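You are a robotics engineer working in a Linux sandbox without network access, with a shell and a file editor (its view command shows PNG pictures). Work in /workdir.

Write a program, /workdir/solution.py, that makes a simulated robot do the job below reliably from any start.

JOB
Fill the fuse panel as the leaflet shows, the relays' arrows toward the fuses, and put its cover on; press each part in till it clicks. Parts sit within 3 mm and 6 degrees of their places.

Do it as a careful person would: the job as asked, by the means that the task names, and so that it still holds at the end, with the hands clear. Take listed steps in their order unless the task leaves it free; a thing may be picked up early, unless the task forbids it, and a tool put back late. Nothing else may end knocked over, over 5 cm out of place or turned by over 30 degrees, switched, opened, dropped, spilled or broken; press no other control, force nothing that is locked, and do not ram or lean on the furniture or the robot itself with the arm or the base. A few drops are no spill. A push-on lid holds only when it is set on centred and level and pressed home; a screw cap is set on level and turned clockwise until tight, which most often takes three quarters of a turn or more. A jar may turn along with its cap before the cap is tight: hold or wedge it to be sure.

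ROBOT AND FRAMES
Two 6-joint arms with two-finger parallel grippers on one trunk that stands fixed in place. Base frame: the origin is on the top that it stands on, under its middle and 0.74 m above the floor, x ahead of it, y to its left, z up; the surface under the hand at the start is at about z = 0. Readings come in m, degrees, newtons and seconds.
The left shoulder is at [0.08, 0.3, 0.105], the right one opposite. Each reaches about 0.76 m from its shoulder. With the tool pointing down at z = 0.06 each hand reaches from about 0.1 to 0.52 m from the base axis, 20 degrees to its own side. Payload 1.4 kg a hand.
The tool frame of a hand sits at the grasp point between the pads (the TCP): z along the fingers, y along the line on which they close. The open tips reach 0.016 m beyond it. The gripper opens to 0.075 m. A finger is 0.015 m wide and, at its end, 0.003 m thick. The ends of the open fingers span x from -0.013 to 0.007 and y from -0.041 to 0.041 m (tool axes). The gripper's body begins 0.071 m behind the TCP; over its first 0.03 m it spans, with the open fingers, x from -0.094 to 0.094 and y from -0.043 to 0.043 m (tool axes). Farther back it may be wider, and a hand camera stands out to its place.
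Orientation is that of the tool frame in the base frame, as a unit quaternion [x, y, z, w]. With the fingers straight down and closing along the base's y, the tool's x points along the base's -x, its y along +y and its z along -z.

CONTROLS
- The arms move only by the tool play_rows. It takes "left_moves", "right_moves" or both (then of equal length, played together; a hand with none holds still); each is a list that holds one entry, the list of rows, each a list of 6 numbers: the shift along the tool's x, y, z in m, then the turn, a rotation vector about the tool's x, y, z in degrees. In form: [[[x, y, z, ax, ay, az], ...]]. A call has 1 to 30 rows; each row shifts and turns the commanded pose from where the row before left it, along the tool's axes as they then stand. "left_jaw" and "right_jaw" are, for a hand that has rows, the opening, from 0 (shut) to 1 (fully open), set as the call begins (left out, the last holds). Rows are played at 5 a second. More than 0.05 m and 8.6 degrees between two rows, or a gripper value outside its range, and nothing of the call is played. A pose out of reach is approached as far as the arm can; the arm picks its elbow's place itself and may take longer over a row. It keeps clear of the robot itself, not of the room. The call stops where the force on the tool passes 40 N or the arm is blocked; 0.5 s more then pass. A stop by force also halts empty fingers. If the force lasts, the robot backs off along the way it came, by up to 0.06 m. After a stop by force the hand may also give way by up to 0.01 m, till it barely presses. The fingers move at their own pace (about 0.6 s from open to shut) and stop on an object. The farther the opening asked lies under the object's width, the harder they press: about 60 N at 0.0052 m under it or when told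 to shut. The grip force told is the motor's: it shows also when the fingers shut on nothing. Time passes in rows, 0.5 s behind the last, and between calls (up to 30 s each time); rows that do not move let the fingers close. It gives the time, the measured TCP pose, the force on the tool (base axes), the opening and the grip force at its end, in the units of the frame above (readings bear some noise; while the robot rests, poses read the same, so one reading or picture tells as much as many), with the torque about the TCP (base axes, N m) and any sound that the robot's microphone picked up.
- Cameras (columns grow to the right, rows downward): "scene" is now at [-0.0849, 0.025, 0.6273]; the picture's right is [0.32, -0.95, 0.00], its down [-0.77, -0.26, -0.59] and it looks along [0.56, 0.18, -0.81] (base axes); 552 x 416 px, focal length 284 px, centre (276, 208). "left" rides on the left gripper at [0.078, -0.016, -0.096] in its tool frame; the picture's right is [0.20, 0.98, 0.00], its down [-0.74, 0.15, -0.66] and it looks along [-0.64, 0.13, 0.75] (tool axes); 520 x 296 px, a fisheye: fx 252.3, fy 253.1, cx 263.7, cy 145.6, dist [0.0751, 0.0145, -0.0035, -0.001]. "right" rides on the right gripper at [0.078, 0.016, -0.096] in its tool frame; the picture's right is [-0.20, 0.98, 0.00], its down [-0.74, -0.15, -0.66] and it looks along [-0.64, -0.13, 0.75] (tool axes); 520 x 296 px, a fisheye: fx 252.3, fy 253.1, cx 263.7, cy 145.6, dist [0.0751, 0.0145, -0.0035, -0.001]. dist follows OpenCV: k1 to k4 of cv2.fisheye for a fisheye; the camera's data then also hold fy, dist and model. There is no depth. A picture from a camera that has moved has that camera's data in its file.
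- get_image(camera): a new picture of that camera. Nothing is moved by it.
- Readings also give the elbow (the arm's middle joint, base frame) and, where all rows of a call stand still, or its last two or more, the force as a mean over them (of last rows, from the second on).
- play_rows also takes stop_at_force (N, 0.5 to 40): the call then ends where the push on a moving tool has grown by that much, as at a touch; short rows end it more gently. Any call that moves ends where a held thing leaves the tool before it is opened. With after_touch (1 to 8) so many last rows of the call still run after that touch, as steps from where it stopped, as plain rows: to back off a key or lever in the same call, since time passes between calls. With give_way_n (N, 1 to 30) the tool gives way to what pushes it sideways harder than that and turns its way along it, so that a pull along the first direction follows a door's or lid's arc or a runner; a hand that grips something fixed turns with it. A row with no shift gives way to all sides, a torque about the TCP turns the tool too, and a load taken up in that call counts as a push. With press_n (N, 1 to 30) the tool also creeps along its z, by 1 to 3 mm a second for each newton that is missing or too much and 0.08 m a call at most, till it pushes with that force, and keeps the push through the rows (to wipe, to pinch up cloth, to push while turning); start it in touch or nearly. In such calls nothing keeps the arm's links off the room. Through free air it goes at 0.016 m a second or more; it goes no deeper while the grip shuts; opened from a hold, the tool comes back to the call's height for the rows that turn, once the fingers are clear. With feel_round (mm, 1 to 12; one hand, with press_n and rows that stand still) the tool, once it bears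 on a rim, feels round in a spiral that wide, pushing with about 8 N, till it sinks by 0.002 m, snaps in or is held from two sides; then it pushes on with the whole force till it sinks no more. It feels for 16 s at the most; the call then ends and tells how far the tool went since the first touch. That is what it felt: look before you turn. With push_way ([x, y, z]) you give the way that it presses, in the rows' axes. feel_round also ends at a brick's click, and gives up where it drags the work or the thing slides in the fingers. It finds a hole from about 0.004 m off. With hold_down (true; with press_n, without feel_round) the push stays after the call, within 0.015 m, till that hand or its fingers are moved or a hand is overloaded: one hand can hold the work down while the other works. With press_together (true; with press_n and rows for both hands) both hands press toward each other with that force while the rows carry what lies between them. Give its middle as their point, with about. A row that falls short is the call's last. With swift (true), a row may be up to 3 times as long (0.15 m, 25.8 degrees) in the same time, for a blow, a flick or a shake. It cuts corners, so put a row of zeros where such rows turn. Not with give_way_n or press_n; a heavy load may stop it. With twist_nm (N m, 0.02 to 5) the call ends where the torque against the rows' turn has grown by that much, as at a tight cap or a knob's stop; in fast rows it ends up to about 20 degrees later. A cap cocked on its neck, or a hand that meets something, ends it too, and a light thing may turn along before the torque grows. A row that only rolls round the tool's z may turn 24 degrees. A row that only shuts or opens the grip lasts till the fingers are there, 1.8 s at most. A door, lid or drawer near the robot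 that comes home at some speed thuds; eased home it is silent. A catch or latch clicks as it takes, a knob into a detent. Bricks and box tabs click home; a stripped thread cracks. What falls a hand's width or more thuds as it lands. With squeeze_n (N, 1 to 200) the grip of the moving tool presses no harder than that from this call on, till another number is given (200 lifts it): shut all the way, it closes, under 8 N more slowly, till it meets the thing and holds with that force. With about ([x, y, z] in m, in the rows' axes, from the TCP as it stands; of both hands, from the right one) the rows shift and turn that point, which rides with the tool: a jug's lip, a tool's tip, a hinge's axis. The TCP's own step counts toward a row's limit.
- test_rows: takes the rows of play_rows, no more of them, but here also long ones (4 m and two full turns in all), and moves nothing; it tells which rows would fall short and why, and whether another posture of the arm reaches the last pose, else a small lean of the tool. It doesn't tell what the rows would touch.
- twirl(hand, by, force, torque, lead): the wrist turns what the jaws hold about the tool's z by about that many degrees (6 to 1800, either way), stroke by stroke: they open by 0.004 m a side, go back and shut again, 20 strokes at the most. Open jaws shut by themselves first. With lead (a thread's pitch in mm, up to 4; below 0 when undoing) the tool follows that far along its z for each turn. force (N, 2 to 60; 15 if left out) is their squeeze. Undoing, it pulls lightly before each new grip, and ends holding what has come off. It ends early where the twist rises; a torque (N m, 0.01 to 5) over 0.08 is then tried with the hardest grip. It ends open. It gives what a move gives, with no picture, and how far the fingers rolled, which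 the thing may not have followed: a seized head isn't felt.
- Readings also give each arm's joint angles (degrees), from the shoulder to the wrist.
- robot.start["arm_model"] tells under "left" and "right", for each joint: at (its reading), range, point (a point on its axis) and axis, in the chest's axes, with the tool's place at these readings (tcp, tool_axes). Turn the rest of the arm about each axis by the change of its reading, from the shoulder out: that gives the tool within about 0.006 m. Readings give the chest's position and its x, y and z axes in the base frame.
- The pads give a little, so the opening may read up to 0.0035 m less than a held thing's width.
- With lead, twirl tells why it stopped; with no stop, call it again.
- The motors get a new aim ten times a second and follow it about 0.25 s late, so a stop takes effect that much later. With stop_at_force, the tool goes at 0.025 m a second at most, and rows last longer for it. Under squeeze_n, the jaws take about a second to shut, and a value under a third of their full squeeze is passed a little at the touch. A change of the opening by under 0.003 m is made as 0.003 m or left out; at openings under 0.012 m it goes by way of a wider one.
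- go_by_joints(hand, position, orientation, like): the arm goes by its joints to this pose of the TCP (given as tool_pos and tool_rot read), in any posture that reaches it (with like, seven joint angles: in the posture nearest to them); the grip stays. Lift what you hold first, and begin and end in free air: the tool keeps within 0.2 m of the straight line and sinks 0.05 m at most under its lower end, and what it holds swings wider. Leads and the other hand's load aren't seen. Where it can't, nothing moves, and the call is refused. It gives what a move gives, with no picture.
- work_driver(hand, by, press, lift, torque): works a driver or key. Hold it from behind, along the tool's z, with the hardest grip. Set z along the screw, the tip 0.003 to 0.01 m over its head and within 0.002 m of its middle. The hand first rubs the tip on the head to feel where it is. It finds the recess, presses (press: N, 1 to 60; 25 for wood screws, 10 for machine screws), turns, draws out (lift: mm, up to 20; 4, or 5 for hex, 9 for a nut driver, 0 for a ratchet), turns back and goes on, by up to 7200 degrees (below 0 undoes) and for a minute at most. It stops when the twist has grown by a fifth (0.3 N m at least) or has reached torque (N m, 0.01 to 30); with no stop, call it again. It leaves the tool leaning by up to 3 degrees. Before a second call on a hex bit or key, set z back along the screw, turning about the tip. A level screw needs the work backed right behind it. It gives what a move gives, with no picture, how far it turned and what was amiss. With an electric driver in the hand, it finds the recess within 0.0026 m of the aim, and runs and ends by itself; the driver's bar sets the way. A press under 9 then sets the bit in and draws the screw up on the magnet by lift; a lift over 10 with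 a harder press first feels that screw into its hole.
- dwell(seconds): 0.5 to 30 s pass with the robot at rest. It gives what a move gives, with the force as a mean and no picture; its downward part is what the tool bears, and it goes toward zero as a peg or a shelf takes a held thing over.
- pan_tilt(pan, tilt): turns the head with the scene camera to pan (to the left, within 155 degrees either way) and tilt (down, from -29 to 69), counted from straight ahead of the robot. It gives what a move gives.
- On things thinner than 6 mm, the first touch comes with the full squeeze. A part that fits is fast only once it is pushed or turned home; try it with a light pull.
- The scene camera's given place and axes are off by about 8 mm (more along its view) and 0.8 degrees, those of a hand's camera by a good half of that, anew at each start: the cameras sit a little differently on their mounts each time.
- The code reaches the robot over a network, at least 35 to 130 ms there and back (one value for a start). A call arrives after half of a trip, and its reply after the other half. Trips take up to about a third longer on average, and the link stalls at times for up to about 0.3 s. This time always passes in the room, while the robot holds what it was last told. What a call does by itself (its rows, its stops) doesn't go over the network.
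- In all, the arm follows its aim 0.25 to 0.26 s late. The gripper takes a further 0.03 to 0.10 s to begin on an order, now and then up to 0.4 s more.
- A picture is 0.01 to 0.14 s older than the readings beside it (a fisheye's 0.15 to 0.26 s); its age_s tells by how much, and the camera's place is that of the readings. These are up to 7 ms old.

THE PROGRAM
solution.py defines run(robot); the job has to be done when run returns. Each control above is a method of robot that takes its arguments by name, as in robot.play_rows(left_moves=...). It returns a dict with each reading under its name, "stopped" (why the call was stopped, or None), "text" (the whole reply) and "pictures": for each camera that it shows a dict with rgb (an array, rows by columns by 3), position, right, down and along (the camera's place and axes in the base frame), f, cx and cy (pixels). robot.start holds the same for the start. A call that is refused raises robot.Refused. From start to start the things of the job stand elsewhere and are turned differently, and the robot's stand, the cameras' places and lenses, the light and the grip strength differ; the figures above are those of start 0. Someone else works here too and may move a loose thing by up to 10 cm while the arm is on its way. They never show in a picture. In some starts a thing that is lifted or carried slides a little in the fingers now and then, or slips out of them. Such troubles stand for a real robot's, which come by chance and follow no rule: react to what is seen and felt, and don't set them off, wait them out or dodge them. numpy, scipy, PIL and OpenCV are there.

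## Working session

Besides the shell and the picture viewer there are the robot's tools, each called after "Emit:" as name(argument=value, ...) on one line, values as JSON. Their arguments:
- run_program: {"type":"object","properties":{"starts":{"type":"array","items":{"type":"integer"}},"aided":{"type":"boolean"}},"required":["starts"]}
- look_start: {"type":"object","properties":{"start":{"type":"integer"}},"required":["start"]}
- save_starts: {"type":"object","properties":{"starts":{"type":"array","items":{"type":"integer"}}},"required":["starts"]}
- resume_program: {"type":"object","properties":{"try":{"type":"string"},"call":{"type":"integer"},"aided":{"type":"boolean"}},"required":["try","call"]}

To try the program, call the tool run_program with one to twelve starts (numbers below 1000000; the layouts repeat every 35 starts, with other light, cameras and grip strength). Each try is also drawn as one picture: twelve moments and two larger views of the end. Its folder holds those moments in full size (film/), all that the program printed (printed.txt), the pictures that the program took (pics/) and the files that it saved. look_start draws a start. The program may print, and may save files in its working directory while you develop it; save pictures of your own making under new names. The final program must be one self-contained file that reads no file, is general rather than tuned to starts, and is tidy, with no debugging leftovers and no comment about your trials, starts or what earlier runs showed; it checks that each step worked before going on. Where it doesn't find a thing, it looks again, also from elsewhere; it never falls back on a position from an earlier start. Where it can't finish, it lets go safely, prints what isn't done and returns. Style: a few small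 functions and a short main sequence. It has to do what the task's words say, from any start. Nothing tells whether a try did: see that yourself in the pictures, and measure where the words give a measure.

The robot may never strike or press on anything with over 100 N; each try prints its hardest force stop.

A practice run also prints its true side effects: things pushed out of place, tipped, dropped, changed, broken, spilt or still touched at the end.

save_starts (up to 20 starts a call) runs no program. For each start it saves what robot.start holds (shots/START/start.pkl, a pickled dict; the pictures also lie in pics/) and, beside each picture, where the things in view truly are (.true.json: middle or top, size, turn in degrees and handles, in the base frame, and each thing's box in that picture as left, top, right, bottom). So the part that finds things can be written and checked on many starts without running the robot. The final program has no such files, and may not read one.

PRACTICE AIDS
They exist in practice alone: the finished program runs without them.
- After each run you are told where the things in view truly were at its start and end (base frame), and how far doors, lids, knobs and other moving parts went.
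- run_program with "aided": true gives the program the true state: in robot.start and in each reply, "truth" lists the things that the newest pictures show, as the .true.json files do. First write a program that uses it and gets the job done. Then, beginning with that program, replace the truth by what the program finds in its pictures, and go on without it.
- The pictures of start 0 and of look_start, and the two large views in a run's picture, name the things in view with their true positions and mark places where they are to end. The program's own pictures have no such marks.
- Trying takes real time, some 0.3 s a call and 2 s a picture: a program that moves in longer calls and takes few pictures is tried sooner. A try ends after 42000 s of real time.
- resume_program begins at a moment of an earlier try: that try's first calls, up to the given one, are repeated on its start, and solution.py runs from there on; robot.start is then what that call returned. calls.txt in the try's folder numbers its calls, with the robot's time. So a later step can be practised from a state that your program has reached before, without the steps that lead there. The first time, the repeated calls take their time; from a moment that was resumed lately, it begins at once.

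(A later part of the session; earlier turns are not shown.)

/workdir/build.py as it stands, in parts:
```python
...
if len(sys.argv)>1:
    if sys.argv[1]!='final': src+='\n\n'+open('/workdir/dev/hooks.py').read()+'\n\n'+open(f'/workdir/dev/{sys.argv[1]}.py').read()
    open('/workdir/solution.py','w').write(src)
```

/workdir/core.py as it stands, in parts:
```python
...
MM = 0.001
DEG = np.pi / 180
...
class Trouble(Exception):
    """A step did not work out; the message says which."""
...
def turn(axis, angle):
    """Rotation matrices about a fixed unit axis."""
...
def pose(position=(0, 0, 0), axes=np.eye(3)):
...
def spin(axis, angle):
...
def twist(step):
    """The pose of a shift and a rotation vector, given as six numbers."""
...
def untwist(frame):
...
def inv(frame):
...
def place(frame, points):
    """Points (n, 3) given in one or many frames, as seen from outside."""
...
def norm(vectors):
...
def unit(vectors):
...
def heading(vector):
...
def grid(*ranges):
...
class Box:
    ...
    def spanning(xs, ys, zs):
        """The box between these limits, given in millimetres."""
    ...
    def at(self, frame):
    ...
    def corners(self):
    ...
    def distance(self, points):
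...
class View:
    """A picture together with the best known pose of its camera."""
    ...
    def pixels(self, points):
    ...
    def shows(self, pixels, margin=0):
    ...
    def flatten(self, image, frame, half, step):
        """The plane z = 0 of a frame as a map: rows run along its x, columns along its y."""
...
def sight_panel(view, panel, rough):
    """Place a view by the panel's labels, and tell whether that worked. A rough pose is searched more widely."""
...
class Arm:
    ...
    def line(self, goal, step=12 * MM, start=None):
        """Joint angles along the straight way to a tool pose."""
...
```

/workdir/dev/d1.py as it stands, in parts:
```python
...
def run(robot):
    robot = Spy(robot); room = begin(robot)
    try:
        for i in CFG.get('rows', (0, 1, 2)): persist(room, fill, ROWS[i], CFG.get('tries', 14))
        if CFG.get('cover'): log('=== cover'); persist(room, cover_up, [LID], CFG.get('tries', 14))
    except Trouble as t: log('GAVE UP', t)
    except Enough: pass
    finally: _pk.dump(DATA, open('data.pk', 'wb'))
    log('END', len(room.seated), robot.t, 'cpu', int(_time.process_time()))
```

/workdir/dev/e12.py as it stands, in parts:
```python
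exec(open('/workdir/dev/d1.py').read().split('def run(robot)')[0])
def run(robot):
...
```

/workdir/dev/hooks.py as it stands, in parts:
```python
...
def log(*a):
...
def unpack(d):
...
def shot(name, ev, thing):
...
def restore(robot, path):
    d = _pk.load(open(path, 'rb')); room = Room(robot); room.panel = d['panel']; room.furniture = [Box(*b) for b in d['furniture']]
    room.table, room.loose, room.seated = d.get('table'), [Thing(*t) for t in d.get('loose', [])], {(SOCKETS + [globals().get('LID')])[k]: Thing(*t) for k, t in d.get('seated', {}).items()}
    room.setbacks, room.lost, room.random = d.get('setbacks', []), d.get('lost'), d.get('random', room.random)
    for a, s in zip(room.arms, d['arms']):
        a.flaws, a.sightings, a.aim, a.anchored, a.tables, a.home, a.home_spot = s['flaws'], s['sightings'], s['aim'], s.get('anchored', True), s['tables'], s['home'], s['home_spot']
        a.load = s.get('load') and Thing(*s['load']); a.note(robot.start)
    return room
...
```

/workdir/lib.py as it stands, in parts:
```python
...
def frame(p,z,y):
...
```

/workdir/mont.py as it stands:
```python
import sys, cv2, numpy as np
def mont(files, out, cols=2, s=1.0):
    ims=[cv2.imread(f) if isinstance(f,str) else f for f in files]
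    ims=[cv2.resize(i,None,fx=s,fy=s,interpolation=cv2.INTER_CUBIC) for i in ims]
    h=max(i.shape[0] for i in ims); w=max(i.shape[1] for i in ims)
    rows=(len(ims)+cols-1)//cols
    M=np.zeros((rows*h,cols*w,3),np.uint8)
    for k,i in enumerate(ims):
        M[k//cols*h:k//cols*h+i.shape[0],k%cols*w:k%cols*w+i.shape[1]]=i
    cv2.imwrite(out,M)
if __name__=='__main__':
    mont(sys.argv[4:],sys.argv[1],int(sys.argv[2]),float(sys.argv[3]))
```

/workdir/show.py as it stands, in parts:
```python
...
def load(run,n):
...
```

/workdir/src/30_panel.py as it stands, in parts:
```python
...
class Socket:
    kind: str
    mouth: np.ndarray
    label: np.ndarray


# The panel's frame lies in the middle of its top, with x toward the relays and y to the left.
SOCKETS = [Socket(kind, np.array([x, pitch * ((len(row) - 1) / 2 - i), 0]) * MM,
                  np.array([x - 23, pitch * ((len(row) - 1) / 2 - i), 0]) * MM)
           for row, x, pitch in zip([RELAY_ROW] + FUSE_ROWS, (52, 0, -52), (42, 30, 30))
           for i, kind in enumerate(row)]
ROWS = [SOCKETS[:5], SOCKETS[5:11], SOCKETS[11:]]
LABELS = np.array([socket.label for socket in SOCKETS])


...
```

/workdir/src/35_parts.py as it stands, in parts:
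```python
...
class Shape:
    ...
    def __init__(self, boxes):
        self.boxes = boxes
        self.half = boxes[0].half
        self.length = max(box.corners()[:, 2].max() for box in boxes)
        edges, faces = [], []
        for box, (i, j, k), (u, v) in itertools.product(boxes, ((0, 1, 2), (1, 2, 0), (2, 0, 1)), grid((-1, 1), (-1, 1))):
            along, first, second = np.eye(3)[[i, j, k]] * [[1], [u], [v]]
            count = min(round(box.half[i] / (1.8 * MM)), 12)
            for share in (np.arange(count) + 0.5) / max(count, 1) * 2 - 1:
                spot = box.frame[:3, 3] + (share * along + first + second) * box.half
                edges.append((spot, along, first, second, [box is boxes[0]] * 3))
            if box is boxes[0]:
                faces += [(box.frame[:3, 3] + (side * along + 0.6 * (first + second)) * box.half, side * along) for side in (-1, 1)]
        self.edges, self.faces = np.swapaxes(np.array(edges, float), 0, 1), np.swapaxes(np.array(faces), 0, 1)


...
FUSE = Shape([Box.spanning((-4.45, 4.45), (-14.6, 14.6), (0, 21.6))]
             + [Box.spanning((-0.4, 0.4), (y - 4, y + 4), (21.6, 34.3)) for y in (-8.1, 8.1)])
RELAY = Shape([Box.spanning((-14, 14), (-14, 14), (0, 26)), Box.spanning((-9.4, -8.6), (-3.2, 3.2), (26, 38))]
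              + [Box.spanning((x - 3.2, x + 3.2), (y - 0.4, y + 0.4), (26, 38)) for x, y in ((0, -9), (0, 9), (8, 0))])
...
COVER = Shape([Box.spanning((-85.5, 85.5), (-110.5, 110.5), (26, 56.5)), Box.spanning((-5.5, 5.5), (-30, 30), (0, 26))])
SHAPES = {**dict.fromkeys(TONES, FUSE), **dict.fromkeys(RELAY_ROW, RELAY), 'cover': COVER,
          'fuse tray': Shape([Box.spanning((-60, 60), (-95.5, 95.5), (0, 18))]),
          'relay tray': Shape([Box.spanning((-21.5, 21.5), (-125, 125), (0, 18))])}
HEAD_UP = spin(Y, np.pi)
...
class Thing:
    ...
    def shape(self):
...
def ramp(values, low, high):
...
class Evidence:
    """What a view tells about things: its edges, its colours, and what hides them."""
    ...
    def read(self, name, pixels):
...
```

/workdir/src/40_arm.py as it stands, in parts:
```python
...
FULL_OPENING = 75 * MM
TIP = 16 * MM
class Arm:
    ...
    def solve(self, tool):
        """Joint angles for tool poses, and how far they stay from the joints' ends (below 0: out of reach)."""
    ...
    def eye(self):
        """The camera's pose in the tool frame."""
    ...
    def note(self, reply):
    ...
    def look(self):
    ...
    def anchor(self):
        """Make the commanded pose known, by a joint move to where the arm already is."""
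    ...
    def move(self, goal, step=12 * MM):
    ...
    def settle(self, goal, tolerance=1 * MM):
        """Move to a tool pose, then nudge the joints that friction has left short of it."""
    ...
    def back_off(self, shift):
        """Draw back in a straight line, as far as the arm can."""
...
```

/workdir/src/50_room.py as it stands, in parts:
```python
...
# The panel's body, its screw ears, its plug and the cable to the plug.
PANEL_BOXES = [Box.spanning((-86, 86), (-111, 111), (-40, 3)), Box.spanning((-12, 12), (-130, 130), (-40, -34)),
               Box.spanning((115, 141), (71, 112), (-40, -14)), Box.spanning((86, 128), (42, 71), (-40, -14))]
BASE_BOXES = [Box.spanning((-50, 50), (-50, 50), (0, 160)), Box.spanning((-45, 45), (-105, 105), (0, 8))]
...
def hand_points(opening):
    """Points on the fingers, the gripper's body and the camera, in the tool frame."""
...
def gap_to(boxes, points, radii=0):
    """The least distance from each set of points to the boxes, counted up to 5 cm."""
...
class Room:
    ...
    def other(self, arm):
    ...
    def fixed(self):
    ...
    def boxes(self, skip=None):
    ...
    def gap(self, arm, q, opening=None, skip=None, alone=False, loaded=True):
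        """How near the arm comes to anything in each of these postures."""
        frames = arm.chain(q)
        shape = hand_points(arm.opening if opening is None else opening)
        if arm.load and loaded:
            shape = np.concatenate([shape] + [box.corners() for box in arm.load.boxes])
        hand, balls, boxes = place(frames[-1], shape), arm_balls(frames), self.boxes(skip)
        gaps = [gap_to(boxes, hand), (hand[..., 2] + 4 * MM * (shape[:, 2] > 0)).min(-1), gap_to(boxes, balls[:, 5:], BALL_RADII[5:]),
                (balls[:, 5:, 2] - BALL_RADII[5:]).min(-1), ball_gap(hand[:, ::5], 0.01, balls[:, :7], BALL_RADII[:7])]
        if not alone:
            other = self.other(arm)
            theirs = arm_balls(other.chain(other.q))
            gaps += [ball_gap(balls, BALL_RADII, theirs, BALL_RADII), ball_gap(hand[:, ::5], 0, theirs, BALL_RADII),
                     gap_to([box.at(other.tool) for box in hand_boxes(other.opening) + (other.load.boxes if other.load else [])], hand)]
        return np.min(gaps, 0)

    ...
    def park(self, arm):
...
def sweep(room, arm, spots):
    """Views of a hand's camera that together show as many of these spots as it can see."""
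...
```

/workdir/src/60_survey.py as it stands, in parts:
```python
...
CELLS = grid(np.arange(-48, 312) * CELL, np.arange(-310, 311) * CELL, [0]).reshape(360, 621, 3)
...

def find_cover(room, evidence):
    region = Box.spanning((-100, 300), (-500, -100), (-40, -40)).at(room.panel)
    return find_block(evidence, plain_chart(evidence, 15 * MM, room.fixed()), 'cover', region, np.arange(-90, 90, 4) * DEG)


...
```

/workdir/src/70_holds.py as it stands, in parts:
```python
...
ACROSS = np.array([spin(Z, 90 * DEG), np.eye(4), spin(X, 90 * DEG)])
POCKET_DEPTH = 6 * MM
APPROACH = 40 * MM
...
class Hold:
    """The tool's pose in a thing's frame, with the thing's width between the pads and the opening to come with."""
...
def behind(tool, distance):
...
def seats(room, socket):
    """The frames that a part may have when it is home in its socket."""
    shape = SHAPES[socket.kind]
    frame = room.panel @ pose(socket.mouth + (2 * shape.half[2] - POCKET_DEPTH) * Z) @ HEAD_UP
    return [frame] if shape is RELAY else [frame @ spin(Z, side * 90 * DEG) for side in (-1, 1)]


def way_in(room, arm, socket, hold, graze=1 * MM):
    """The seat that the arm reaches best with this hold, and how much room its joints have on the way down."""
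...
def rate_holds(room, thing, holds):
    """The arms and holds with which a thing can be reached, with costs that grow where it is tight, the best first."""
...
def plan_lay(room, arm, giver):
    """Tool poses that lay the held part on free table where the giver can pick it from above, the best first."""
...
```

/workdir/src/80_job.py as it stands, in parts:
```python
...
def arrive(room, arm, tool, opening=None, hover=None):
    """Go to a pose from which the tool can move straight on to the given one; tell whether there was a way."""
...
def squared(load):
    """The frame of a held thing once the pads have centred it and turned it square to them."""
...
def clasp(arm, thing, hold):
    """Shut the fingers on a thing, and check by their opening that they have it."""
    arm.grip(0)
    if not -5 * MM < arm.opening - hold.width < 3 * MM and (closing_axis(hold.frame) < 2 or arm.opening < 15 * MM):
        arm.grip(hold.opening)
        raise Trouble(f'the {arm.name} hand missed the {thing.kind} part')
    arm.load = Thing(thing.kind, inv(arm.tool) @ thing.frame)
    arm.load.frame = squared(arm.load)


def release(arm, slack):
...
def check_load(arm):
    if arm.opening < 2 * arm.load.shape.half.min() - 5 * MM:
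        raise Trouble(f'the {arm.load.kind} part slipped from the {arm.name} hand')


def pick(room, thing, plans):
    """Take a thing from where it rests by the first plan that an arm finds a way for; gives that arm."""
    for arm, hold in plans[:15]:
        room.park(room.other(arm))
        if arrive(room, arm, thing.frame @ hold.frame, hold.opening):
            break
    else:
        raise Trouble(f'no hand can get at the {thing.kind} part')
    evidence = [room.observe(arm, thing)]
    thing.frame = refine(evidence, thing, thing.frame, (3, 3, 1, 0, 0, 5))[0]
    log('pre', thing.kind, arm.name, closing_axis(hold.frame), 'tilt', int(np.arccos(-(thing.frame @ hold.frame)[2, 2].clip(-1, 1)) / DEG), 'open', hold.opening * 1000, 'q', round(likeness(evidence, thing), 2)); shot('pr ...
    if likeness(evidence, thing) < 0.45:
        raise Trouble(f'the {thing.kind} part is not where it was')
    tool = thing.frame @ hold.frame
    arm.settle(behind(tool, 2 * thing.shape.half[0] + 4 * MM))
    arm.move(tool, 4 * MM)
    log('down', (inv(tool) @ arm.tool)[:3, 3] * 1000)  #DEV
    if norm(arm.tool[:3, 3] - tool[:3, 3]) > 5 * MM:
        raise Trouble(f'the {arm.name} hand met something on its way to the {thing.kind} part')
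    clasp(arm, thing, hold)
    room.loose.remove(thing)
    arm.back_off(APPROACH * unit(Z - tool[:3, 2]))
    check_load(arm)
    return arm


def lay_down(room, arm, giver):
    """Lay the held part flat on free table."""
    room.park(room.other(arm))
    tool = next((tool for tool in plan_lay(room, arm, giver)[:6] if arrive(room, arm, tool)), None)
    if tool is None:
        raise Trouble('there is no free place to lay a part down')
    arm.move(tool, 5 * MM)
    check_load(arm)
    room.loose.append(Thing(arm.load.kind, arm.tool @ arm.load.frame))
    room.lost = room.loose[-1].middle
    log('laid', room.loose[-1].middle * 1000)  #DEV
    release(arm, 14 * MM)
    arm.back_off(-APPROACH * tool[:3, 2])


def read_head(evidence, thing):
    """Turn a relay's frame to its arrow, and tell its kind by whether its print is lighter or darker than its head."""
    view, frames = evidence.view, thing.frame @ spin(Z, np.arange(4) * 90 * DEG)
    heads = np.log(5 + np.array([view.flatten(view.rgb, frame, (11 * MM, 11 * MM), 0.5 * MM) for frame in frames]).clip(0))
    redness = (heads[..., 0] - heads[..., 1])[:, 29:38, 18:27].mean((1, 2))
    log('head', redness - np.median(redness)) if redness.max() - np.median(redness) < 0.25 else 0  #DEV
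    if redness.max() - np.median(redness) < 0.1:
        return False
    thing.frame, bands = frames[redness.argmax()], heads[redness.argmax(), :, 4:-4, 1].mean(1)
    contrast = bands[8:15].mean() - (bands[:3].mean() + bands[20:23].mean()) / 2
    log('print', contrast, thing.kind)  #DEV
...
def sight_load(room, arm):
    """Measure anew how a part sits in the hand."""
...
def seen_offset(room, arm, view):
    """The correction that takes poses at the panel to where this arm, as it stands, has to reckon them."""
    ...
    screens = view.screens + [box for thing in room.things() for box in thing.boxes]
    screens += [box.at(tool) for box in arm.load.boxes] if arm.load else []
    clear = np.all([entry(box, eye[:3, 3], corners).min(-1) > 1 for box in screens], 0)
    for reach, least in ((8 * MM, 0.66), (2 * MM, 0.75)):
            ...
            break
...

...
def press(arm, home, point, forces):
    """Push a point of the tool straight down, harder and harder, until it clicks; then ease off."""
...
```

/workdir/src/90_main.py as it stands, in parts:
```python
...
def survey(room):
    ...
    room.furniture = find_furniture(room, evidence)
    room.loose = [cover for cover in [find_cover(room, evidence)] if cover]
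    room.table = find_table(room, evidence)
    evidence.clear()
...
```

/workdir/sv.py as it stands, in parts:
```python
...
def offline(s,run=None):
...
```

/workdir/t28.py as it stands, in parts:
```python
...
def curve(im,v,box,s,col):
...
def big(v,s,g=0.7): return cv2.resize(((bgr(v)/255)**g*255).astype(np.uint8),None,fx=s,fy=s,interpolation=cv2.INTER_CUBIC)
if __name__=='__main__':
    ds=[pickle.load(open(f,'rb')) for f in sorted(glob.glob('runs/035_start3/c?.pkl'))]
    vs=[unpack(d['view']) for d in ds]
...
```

View /workdir/v/a.png

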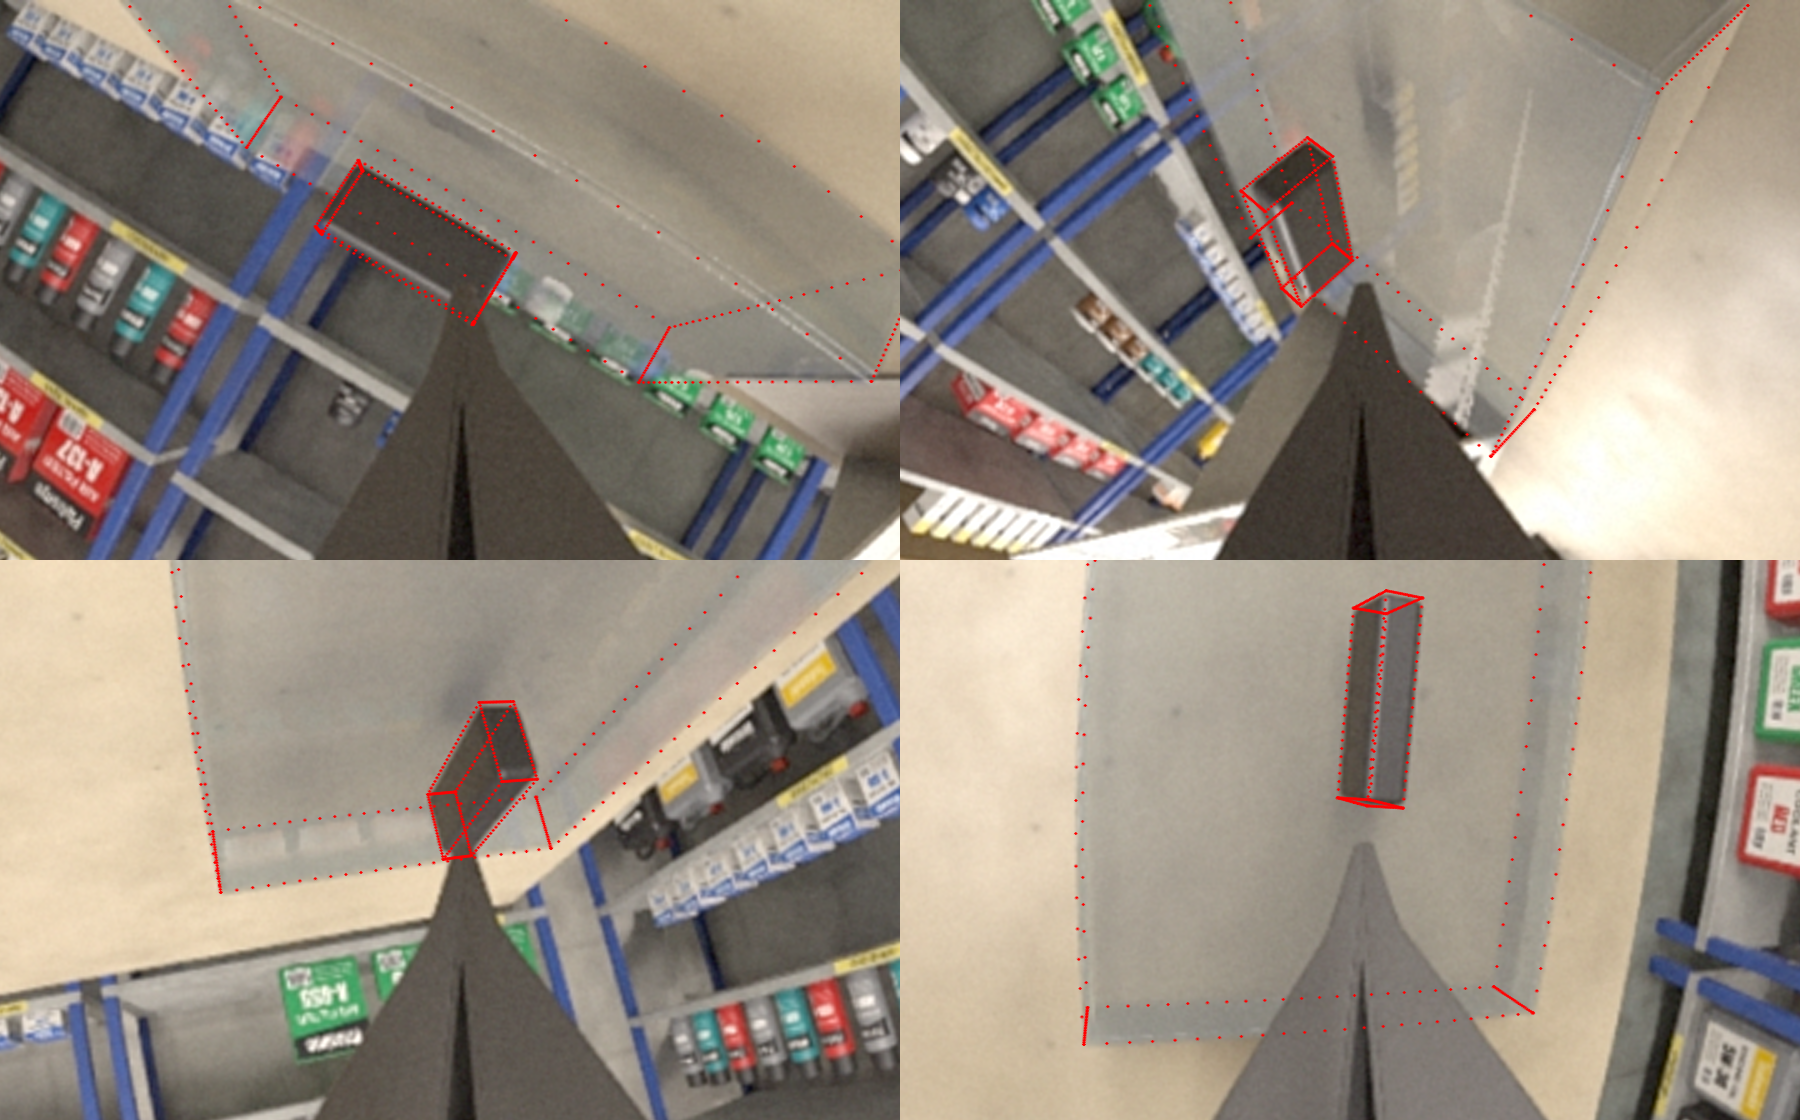

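```bash
cd /workdir; rm -f v/a.png; cat > t29.py <<'E'
from t28 import *
ds=[pickle.load(open(f,'rb')) for f in sorted(glob.glob('runs/035_start3/c?.pkl'))]
vs=[unpack(d['view']) for d in ds]; panel=ds[0]['panel']; ims=[]
for v,c in zip(vs[4:],[(-85,-110,0),(-85,-110,0),(-85,-110,0),(-85,-110,0)]):
    print(sight_panel(v,panel,False))
    s=8; im=big(v,s,0.45); im0=im.copy()
    curve(im,v,Box.spanning((-85,85),(-110,110),(-40,0)).at(panel),s,(0,0,255))
    p=(v.pixels(place(panel,[np.array(c)*MM]))[0]*s).astype(int); p=np.clip(p,[400,250],[520*s-400,296*s-250])
    ims.append(im[p[1]-250:p[1]+250,p[0]-400:p[0]+400])
mont(ims,'v/a.png',2,1)
E
python3 t29.py
```

```text
False
False
True
True
```

View /workdir/v/a.png

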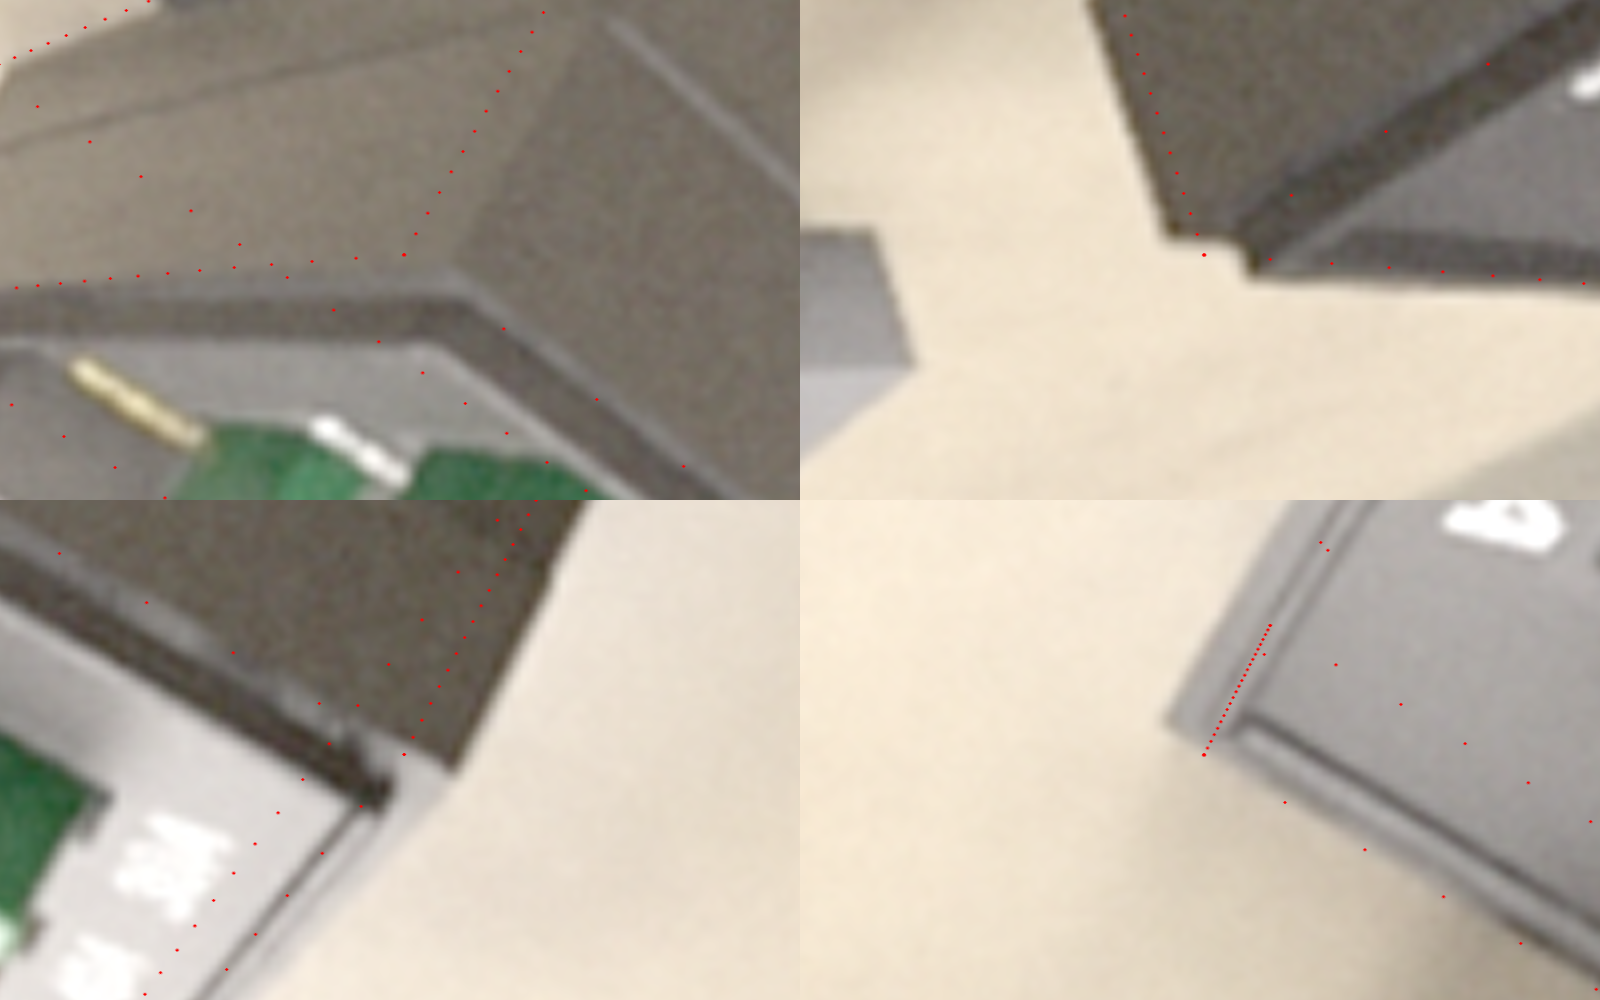

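```bash
cd /workdir; rm -f v/a.png; cat > t30.py <<'E'
from t28 import *
import json
room=offline(3,'023'); panel=room.panel
good=[]
for s in (3,0,7):
  room=offline(s,'023'); panel=room.panel
  for f in sorted(glob.glob(f'runs/023_start{s}/pics/*_*t.png'))[:24]:
    j=json.load(open(f[:-4]+'.json')); j['rgb']=cv2.imread(f)[...,::-1]
    v=View(j)
    try:
        ok=sight_panel(v,panel,True)
    except Exception as e: print(e); ok=False
    if ok:
        v.frame=inv(panel)@v.frame; good.append(v)
pickle.dump([vars(v) for v in good],open('pv.pk','wb')); print(len(good))
E
ls runs/023_start3/pics | head -5; python3 t30.py; cat > t31.py <<'E'
from t28 import *
vs=[unpack(d) for d in pickle.load(open('pv.pk','rb'))]
ims=[]
for cx,cy in ((-85,-110),(-85,110),(85,-110),(85,110)):
    c=np.array([cx,cy,0])*MM
    sc=[(v.shows(v.pixels(c),25) and v.pixels(c)[1]<150)*v.frame[2,3]/norm(v.frame[:3,3]-c)**3 for v in vs]
    for i in np.argsort(sc)[::-1][:4]:
        v=vs[i]; im=v.flatten(v.rgb,pose(c),(0.016,0.016),0.0001).clip(0,255)
        im=((im/255)**0.5*255).astype(np.uint8)[...,::-1].copy()
        for k in range(-15,16,1):
            cv2.line(im,(160+k*10,158),(160+k*10,162 if k%5 else 168),(0,0,255)); cv2.line(im,(158,160+k*10),(162 if k%5 else 168,160+k*10),(0,0,255))
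        cv2.putText(im,f'{cx},{cy} eye {((v.frame[:3,3]-c)*1000).round()}',(2,14),0,0.45,(255,0,0)); ims.append(im)
mont(ims,'v/a.png',4,1)
E
python3 t31.py
```

```text
000_left.json
000_left.png
000_right.json
000_right.png
000_scene.json
63
```

View /workdir/v/a.png

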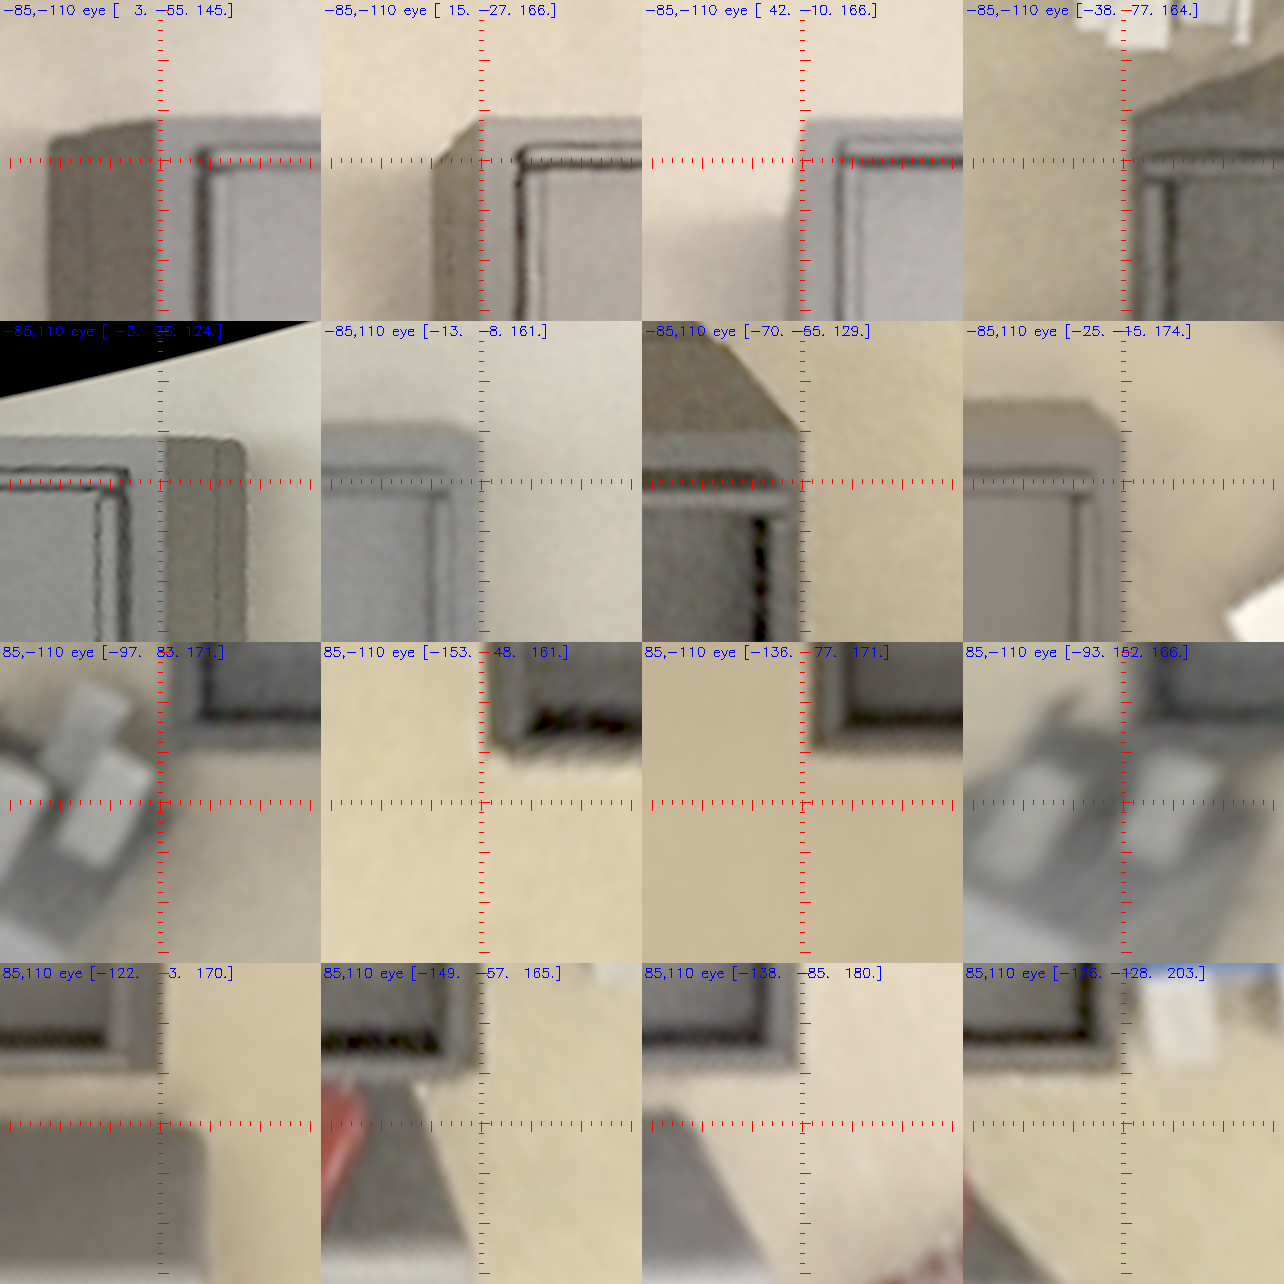

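```bash
cd /workdir; python3 - <<'E'
import re
def sub(f,a,b,n=1):
    s=open(f).read(); assert a in s,(f,a); open(f,'w').write(s.replace(a,b) if n==0 else s.replace(a,b,n))
sub('src/30_panel.py','''    mouth: np.ndarray
    label: np.ndarray
''','''    mouth: np.ndarray
''')
sub('src/30_panel.py','''# The panel's frame lies in the middle of its top, with x toward the relays and y to the left.
SOCKETS = [Socket(kind, np.array([x, pitch * ((len(row) - 1) / 2 - i), 0]) * MM,
                  np.array([x - 23, pitch * ((len(row) - 1) / 2 - i), 0]) * MM)
''','''# The panel's frame lies on its top amid the middle row, with x toward the relays and y to the left.
SOCKETS = [Socket(kind, np.array([x, pitch * ((len(row) - 1) / 2 - i), 0]) * MM)
''')
sub('src/30_panel.py','''LABELS = np.array([socket.label for socket in SOCKETS])
''','''RIM = Socket('cover', -4.6 * MM * X)
LABELS = np.array([socket.mouth - 23 * MM * X for socket in SOCKETS])
''')
sub('src/35_parts.py','''        edges, faces = [], []
''','''        self.hull = np.concatenate([place(box.frame, grid(*[np.linspace(-h, h, 2 + int(h / 0.016)) for h in box.half])) for box in boxes])
        edges, faces = [], []
''')
sub('src/50_room.py','''shape = np.concatenate([shape] + [box.corners() for box in arm.load.boxes])''','''shape = np.r_[shape, place(arm.load.frame, arm.load.shape.hull)]''')
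sub('src/50_room.py','''Box.spanning((-86, 86), (-111, 111), (-40, 3))''','''Box.spanning((-90, 81), (-110.5, 110.5), (-40, 3))''')
sub('src/50_room.py','''(86, 128)''','''(80, 128)''')
sub('src/40_arm.py','''self.load, self.tables, self.heard = None, [], \'\'''','''self.load, self.width, self.tables, self.heard = None, 0, [], \'\'''')
sub('src/70_holds.py','''    shape = SHAPES[socket.kind]
    frame = room.panel @ pose(socket.mouth + (2 * shape.half[2] - POCKET_DEPTH) * Z) @ HEAD_UP
    return [frame] if shape is RELAY else [frame @ spin(Z, side * 90 * DEG) for side in (-1, 1)]
''','''    shape = SHAPES[socket.kind]
    height = shape.length if shape is COVER else 2 * shape.half[2] - POCKET_DEPTH
    yaws = {RELAY: [0], FUSE: [-90, 90], COVER: [0, 180]}[shape]
    return [room.panel @ pose(socket.mouth + height * Z) @ HEAD_UP @ spin(Z, yaw * DEG) for yaw in yaws]
''')
sub('src/80_job.py','''    arm.load = Thing(thing.kind, inv(arm.tool) @ thing.frame)
    arm.load.frame = squared(arm.load)
''','''    arm.load, arm.width = Thing(thing.kind, inv(arm.tool) @ thing.frame), arm.opening
    arm.load.frame = squared(arm.load)
''')
sub('src/80_job.py','''    if arm.opening < 2 * arm.load.shape.half.min() - 5 * MM:''','''    if arm.opening < 0.6 * arm.width:''')
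sub('src/80_job.py','''arm.settle(behind(tool, 2 * thing.shape.half[0] + 4 * MM))''','''arm.settle(behind(tool, min(2 * thing.shape.half[0], 0.026) + 4 * MM))''')
sub('src/80_job.py','''    screens += [box.at(tool) for box in arm.load.boxes] if arm.load else []
''','''    screens += [box.at(tool) for box in arm.load.boxes[arm.load.shape is COVER:]] if arm.load else []
''')
sub('dev/hooks.py',"globals().get('LID')","RIM",0)
sub('dev/hooks.py',"a.note(robot.start)","a.note(robot.start); a.width = a.opening")
sub('dev/d1.py',"cover_up, [LID]","cover_up, [RIM]")
E
cat > src/85_cover.py <<'E'


# ---------------------------------------------------------------- the cover

def seek_cover(room):
    """Look for the cover around the place where it was last known, and then all over the table."""
    spots = CELLS[::10, ::10][room.table[::10, ::10]] + 0.03 * Z
    furniture = room.furniture
    for centre, reach in ((room.loose[0].middle if room.loose else room.lost, 0.15), (room.panel[:3, 3], 0.6)):
        region, room.loose = Box(pose(centre * [1, 1, 0]), np.array([reach, reach, 0.06])), []
        near = spots[(region.distance(spots) < 0.03) & (gap_to(room.fixed(), spots[:, None]) > 0)]
        room.furniture = furniture + [region]
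        sides = [(room.arms[int(centre[1] < 0)], near)] if reach < 0.2 else [(arm, near[near[:, 1] * arm.side > 0]) for arm in room.arms]
        try:
            views = [view for arm, some in sides for view in sweep(room, arm, some + 0.04 * Z)]
        finally:
            room.furniture = furniture
        cover = find_cover(room, [Evidence(view, room.fixed()) for view in views], region)
        log('cover', len(views), cover and (cover.frame[:3, 3] * 1000, heading(cover.frame[:3, 1]) / DEG))  #DEV
        if cover:
            room.loose, room.lost = [cover], cover.middle
            return cover
    raise Trouble('the cover is not to be seen')


def handle_holds(room, arm):
    """Holds on the cover's handle. Those with which the arm can set it on the panel name the rim as their socket."""
    holds = []
    for axis, flip, lean in itertools.product((0, 1), (0, np.pi), range(-40, 41, 10)):
        frame, width = pose(19 * MM * Z) @ ACROSS[axis] @ spin(Y, lean * DEG) @ spin(Z, flip) @ pose(-TIP * Z), 2 * COVER.boxes[1].half[axis]
        hold = Hold(frame, width, min(width + 24 * MM, FULL_OPENING), (lean / 25) ** 2 + 1.5 * axis)
        if COVER.boxes[0].distance(place(frame, hand_points(hold.opening))).min() > 2 * MM:
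            spare = way_in(room, arm, RIM, hold)[1]
            hold.socket = RIM if spare > 4 * DEG else None
            hold.cost += ramp(spare, 14 * DEG, 4 * DEG) if hold.socket else 5
            holds.append(hold)
    return holds


def plan_cover(room, cover, holds):
    """Costs, arms and holds for picking the cover, the best first."""
    return sorted((plan for arm in room.arms for plan in rate_holds(room, cover, holds[arm]) if plan[1] is arm), key=lambda plan: plan[0])


def shift_cover(room, arm, holds):
    """Set the held cover down on free table, where it can be taken with a hold that brings it onto the panel."""
    count, grip = 3000, inv(arm.load.frame)
    spots = room.random.uniform((0.1, -0.45, COVER.length + MM), (0.5, 0.45, COVER.length + MM), (count, 3))
    frames = pose(spots, turn(Z, room.random.uniform(-np.pi, np.pi, count))) @ HEAD_UP
    frames = frames[arm.solve(frames @ grip)[1] > 8 * DEG]
    frames = frames[gap_to(room.boxes(), place(frames, COVER.hull)) > 22 * MM]
    costs = np.min([hold.cost + 3 * ramp(one.solve(frames @ hold.frame)[1], 15 * DEG, 0) + 9 * (one.solve(frames @ hold.frame)[1] < 4 * DEG)
                    for one in room.arms for hold in holds[one]], 0)
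    for frame in frames[np.argsort(costs)[:8]]:
        if arrive(room, arm, frame @ grip, hover=pose(APPROACH * Z) @ frame @ grip):
            return set_down(room, arm, frame @ grip)
    raise Trouble('there is no free place to set the cover down')


def close(room, arm):
    """Set the held cover over the panel's lip, circling till it drops, and press it till it clicks; tell whether it did."""
    hold = Hold(inv(arm.load.frame), arm.opening, arm.opening)
    seat, spare = way_in(room, arm, RIM, hold)
    if spare < 0 or not arrive(room, arm, seat @ hold.frame, hover=pose(55 * MM * Z) @ seat @ hold.frame):
        return False
    for _ in range(4):
        check_load(arm)
        sight_load(room, arm)
        grip, offset = inv(arm.load.frame), np.eye(4)
        for height in (30, 10):
            offset = seen_offset(room, arm, room.look(arm))
            arm.settle(offset @ pose(height * MM * Z) @ seat @ grip)
        offset = seen_offset(room, arm, room.look(arm))
        log('above', untwist(inv(offset @ seat) @ arm.tool @ arm.load.frame) / np.repeat([MM, DEG], 3)); shot('above', Evidence(room.look(arm)), Thing('cover', arm.tool @ arm.load.frame))  #DEV
        phase = np.linspace(-0.2, 1.1, 30)
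        circle = np.sin(np.pi * phase.clip(0, 1))[:, None] * (turn(Z, 6 * np.pi * phase) @ X)
        steps = np.c_[(2.5 * circle + np.outer(np.interp(phase, (-0.2, 0), (-8, 0)), Z)) * MM, np.outer(np.sin(8 * np.pi * phase.clip(0, 1)), 0.8 * DEG * Z)]
        forces = 2 * circle + np.outer(np.interp(phase, (-0.08, 0), (0, 5)), Z)
        middle = place(arm.load.frame, [COVER.length * Z])[0]
        clicked = arm.lean(offset @ seat @ twist(steps) @ grip, middle, forces @ seat[:3, :3].T)
        offset = seen_offset(room, arm, room.look(arm))
        log('rubbed', clicked, untwist(inv(offset @ seat) @ arm.tool @ arm.load.frame) / np.repeat([MM, DEG], 3)); shot('rubbed', Evidence(room.look(arm)), Thing('cover', arm.tool @ arm.load.frame))  #DEV
        if press(arm, offset @ seat @ grip, middle, (12, 18, 23, 27, 31)) or clicked:
            offset = seen_offset(room, arm, room.look(arm)); log('home', untwist(inv(offset @ seat) @ arm.tool @ arm.load.frame) / np.repeat([MM, DEG], 3))  #DEV
            room.seated[RIM] = Thing('cover', seat)
            release(arm, 14 * MM)
            arm.back_off(APPROACH * unit(Z - arm.tool[:3, 2]))
            return True
        arm.move(pose(55 * MM * Z) @ seat @ grip, 6 * MM)
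        arm.anchor()
    return False


def cover_up(room, row):
    """One try at putting the cover on. It may end with the cover set down where it is easier to take."""
    cover = seek_cover(room)
    holds = {arm: handle_holds(room, arm) for arm in room.arms}
    arm = pick(room, cover, [plan[1:] for plan in plan_cover(room, cover, holds)])
    sight_load(room, arm)
    if not close(room, arm):
        shift_cover(room, arm, holds)
E
python3 - <<'E'
def sub(f,a,b,n=1):
    s=open(f).read(); assert a in s,(f,a); open(f,'w').write(s.replace(a,b) if n==0 else s.replace(a,b,n))
import os; os.chdir('/workdir')
sub('src/60_survey.py','''def find_cover(room, evidence):
    region = Box.spanning((-100, 300), (-500, -100), (-40, -40)).at(room.panel)
''','''def find_cover(room, evidence, region):
''')
sub('src/90_main.py','''    room.loose = [cover for cover in [find_cover(room, evidence)] if cover]
''','''    cover = find_cover(room, evidence, Box.spanning((-100, 300), (-500, -100), (-40, -40)).at(room.panel))
    room.loose = [cover] if cover else []
''')
sub('src/80_job.py','''def lay_down(room, arm, giver):
    """Lay the held part flat on free table."""
    room.park(room.other(arm))
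    tool = next((tool for tool in plan_lay(room, arm, giver)[:6] if arrive(room, arm, tool)), None)
    if tool is None:
        raise Trouble('there is no free place to lay a part down')
    arm.move(tool, 5 * MM)
''','''def set_down(room, arm, tool):
    """Lower the held thing to the table, let go and draw back."""
    arm.move(tool, 5 * MM)
''')
sub('src/80_job.py','''    arm.back_off(-APPROACH * tool[:3, 2])


def read_head''','''    arm.back_off(-APPROACH * tool[:3, 2])


def lay_down(room, arm, giver):
    """Lay the held part flat on free table."""
    room.park(room.other(arm))
    for tool in plan_lay(room, arm, giver)[:6]:
        if arrive(room, arm, tool):
            return set_down(room, arm, tool)
    raise Trouble('there is no free place to lay a part down')


def read_head''')
E
echo '{"n":1,"tries":3,"rows":[],"cover":1}' > dev/cfg.json; python3 build.py d1; python3 -c "import core"
```

```text
(no output)
```

Emit:
resume_program(try="034_start3", call=1708)

```text
start 3: the program ran to its end; ended at 3283 s after 154 calls; force stops 0; side effects: none; picture: runs/036_start3/film.png
truly, at the start (base frame, m): fifty amp fuse middle [0.477, 0.153, 0.005], turned 30.0 degrees; thirty amp fuse middle [0.545, 0.377, 0.005], turned -72.0 degrees; twenty amp fuse middle [0.427, 0.284, 0.005], turned -90.0 degrees; sixty amp fuse middle [0.47, 0.373, 0.005], turned 84.0 degrees; forty amp fuse middle [0.234, 0.184, 0.005], turned -134.0 degrees; thirty amp fuse middle [0.367, 0.133, 0.005], turned -170.0 degrees; sixty amp fuse middle [0.184, -0.088, 0.005], turned -21.0 degrees; fifty amp fuse middle [0.391, 0.455, 0.005], turned 164.0 degrees; twenty amp fuse middle [0.455, 0.21, 0.005], turned 88.0 degrees; forty amp fuse middle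 [0.202, 0.021, 0.005], turned -86.0 degrees; thirty amp fuse middle [0.115, 0.018, 0.005], turned -164.0 degrees; grey relay middle [0.159, -0.207, 0.014], turned -145.0 degrees; white relay middle [0.117, -0.045, 0.014], turned 45.0 degrees; grey relay middle [0.395, -0.384, 0.014], turned -80.0 degrees; grey relay middle [0.439, -0.142, 0.014], turned 155.0 degrees; white relay middle [0.299, -0.462, 0.014], turned -13.0 degrees
truly, at the end (base frame, m): fifty amp fuse middle [0.331, 0.075, 0.039], turned 90.0 degrees; thirty amp fuse middle [0.279, -0.075, 0.038], turned 90.0 degrees; twenty amp fuse middle [0.279, -0.015, 0.038], turned 90.0 degrees; sixty amp fuse middle [0.279, 0.045, 0.038], turned 90.0 degrees; forty amp fuse middle [0.279, -0.045, 0.039], turned 90.0 degrees; thirty amp fuse middle [0.331, 0.045, 0.039], turned -90.0 degrees; twenty amp fuse middle [0.279, 0.075, 0.039], turned 90.0 degrees; sixty amp fuse middle [0.331, -0.015, 0.039], turned 90.0 degrees; fifty amp fuse middle [0.279, 0.015, 0.039], turned -90.0 degrees; twenty amp fuse middle [0.331, 0.015, 0.039], turned -90.0 degrees; forty amp fuse middle [0.331, -0.045, 0.039], turned 90.0 degrees; thirty amp fuse middle [0.331, -0.075, 0.039], turned 90.0 degrees; grey relay middle [0.382, -0.084, 0.042], turned -89.0 degrees; white relay middle [0.382, -0.042, 0.042], turned -90.0 degrees; grey relay middle [0.383, 0.0, 0.042], turned -92.0 degrees; grey relay middle [0.383, 0.084, 0.042], turned -91.0 degrees
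```

```bash
cd /workdir; cut -c1-200 runs/036_start3/log.txt; tail -5 runs/036_start3/printed.txt; rm -f v/a.png; python3 mont.py v/a.png 4 1 runs/036_start3/s*.jpg
```

```text
[2] === cover
[30] cover 7 [602.3 -263.3 56.5] 89.34
[35] pre cover right 1 tilt 19 open 75.0 q 1.02
[38] down [-0.7 -0.1 -3.2]
[41] load [-1.0 0.2 1.3 0.3 -0.4 -0.3] 0.84
[46] load [-0.6 -0.0 -0.1 0.1 0.2 0.0] 0.8
[47] labels [ 0  4  7  8  9 10] rms 0.11 [-1.3 0.2 1.0 -0.1 0.3 -0.2]
[53] labels [ 0  4  6  7  8  9 10] rms 0.12 [-1.7 -0.1 0.5 -0.2 0.3 -0.2]
[59] labels [6 7] rms 0.03 [-1.1 0.1 -0.6 0.0 -0.0 -0.0]
[59] above [1.2 -2.0 -6.1 0.3 1.0 -0.1]
[62] labels [6 7] rms 0.04 [0.8 0.5 0.2 0.0 0.0 -0.1]
[62] rubbed False [-0.6 0.4 -2.7 -0.1 -0.1 0.0]
[68] pressed False 31 F 27.5 3166.5
[73] load [0.5 0.3 -0.4 0.3 0.6 -0.6] 0.8
[74] labels [ 0  4  8  9 10] rms 0.1 [-1.6 -0.8 1.6 -0.2 0.2 -0.2]
[80] labels [ 0  4  6  7  8  9 10] rms 0.12 [-1.1 -0.0 1.1 -0.0 0.5 -0.1]
[86] labels [6 7] rms 0.05 [-0.9 0.5 -0.5 0.0 -0.0 -0.1]
[86] above [-1.2 0.3 -7.8 -0.2 0.5 -0.1]
[89] labels [6 7] rms 0.06 [1.0 0.6 0.1 0.0 0.0 -0.2]
[89] rubbed False [0.3 0.5 -2.7 0.0 -0.2 -0.4]
[95] pressed False 31 F 26.0 3203.3
[100] load [-1.5 0.0 -1.5 -0.2 0.6 0.3] 0.84
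[101] labels [ 0  4  8  9 10] rms 0.1 [-0.9 -0.1 1.5 -0.2 0.2 -0.4]
[107] labels [ 0  4  7  8  9 10] rms 0.13 [-1.2 0.4 0.6 -0.1 0.4 -0.2]
[113] labels [6 7] rms 0.01 [-0.9 0.0 -0.3 0.0 -0.0 -0.0]
[113] above [0.4 -0.3 -9.5 0.3 0.4 -0.3]
[116] labels [6 7] rms 0.02 [0.6 0.1 0.2 0.0 0.0 -0.1]
[116] rubbed False [0.7 -0.2 -1.0 0.4 0.1 -0.6]
[122] pressed False 31 F 25.1 3240.2
[127] load [3.8 0.6 -0.2 0.1 -1.4 0.2] 0.88
[128] labels [ 0  4  8  9 10] rms 0.1 [-1.1 -0.2 0.9 -0.2 0.3 -0.3]
[134] labels [ 0  4  6  7  8  9 10] rms 0.12 [-2.0 -0.2 0.3 -0.1 0.4 -0.1]
[140] labels [6 7] rms 0.03 [-0.9 0.1 -0.4 0.0 -0.0 -0.1]
[140] above [-0.2 -2.8 -4.9 0.6 1.0 -0.0]
[142] TEXT play_rows  heard: snap
[143] labels [6 7] rms 0.02 [0.8 0.5 0.1 0.0 0.0 -0.1]
[143] rubbed True [-0.3 0.5 1.4 0.3 0.2 -0.5]
[149] pressed False 31 F 22.5 3277.2
[152] labels [6 7] rms 0.01 [-0.3 0.1 0.0 -0.0 -0.0 0.0]
[152] home [-0.1 0.5 1.6 0.3 -0.3 -0.2]
[154] kept k18 t 3283.1
[154] === seated 18 cpu 11
[154] END 18 3283.1 cpu 11
```

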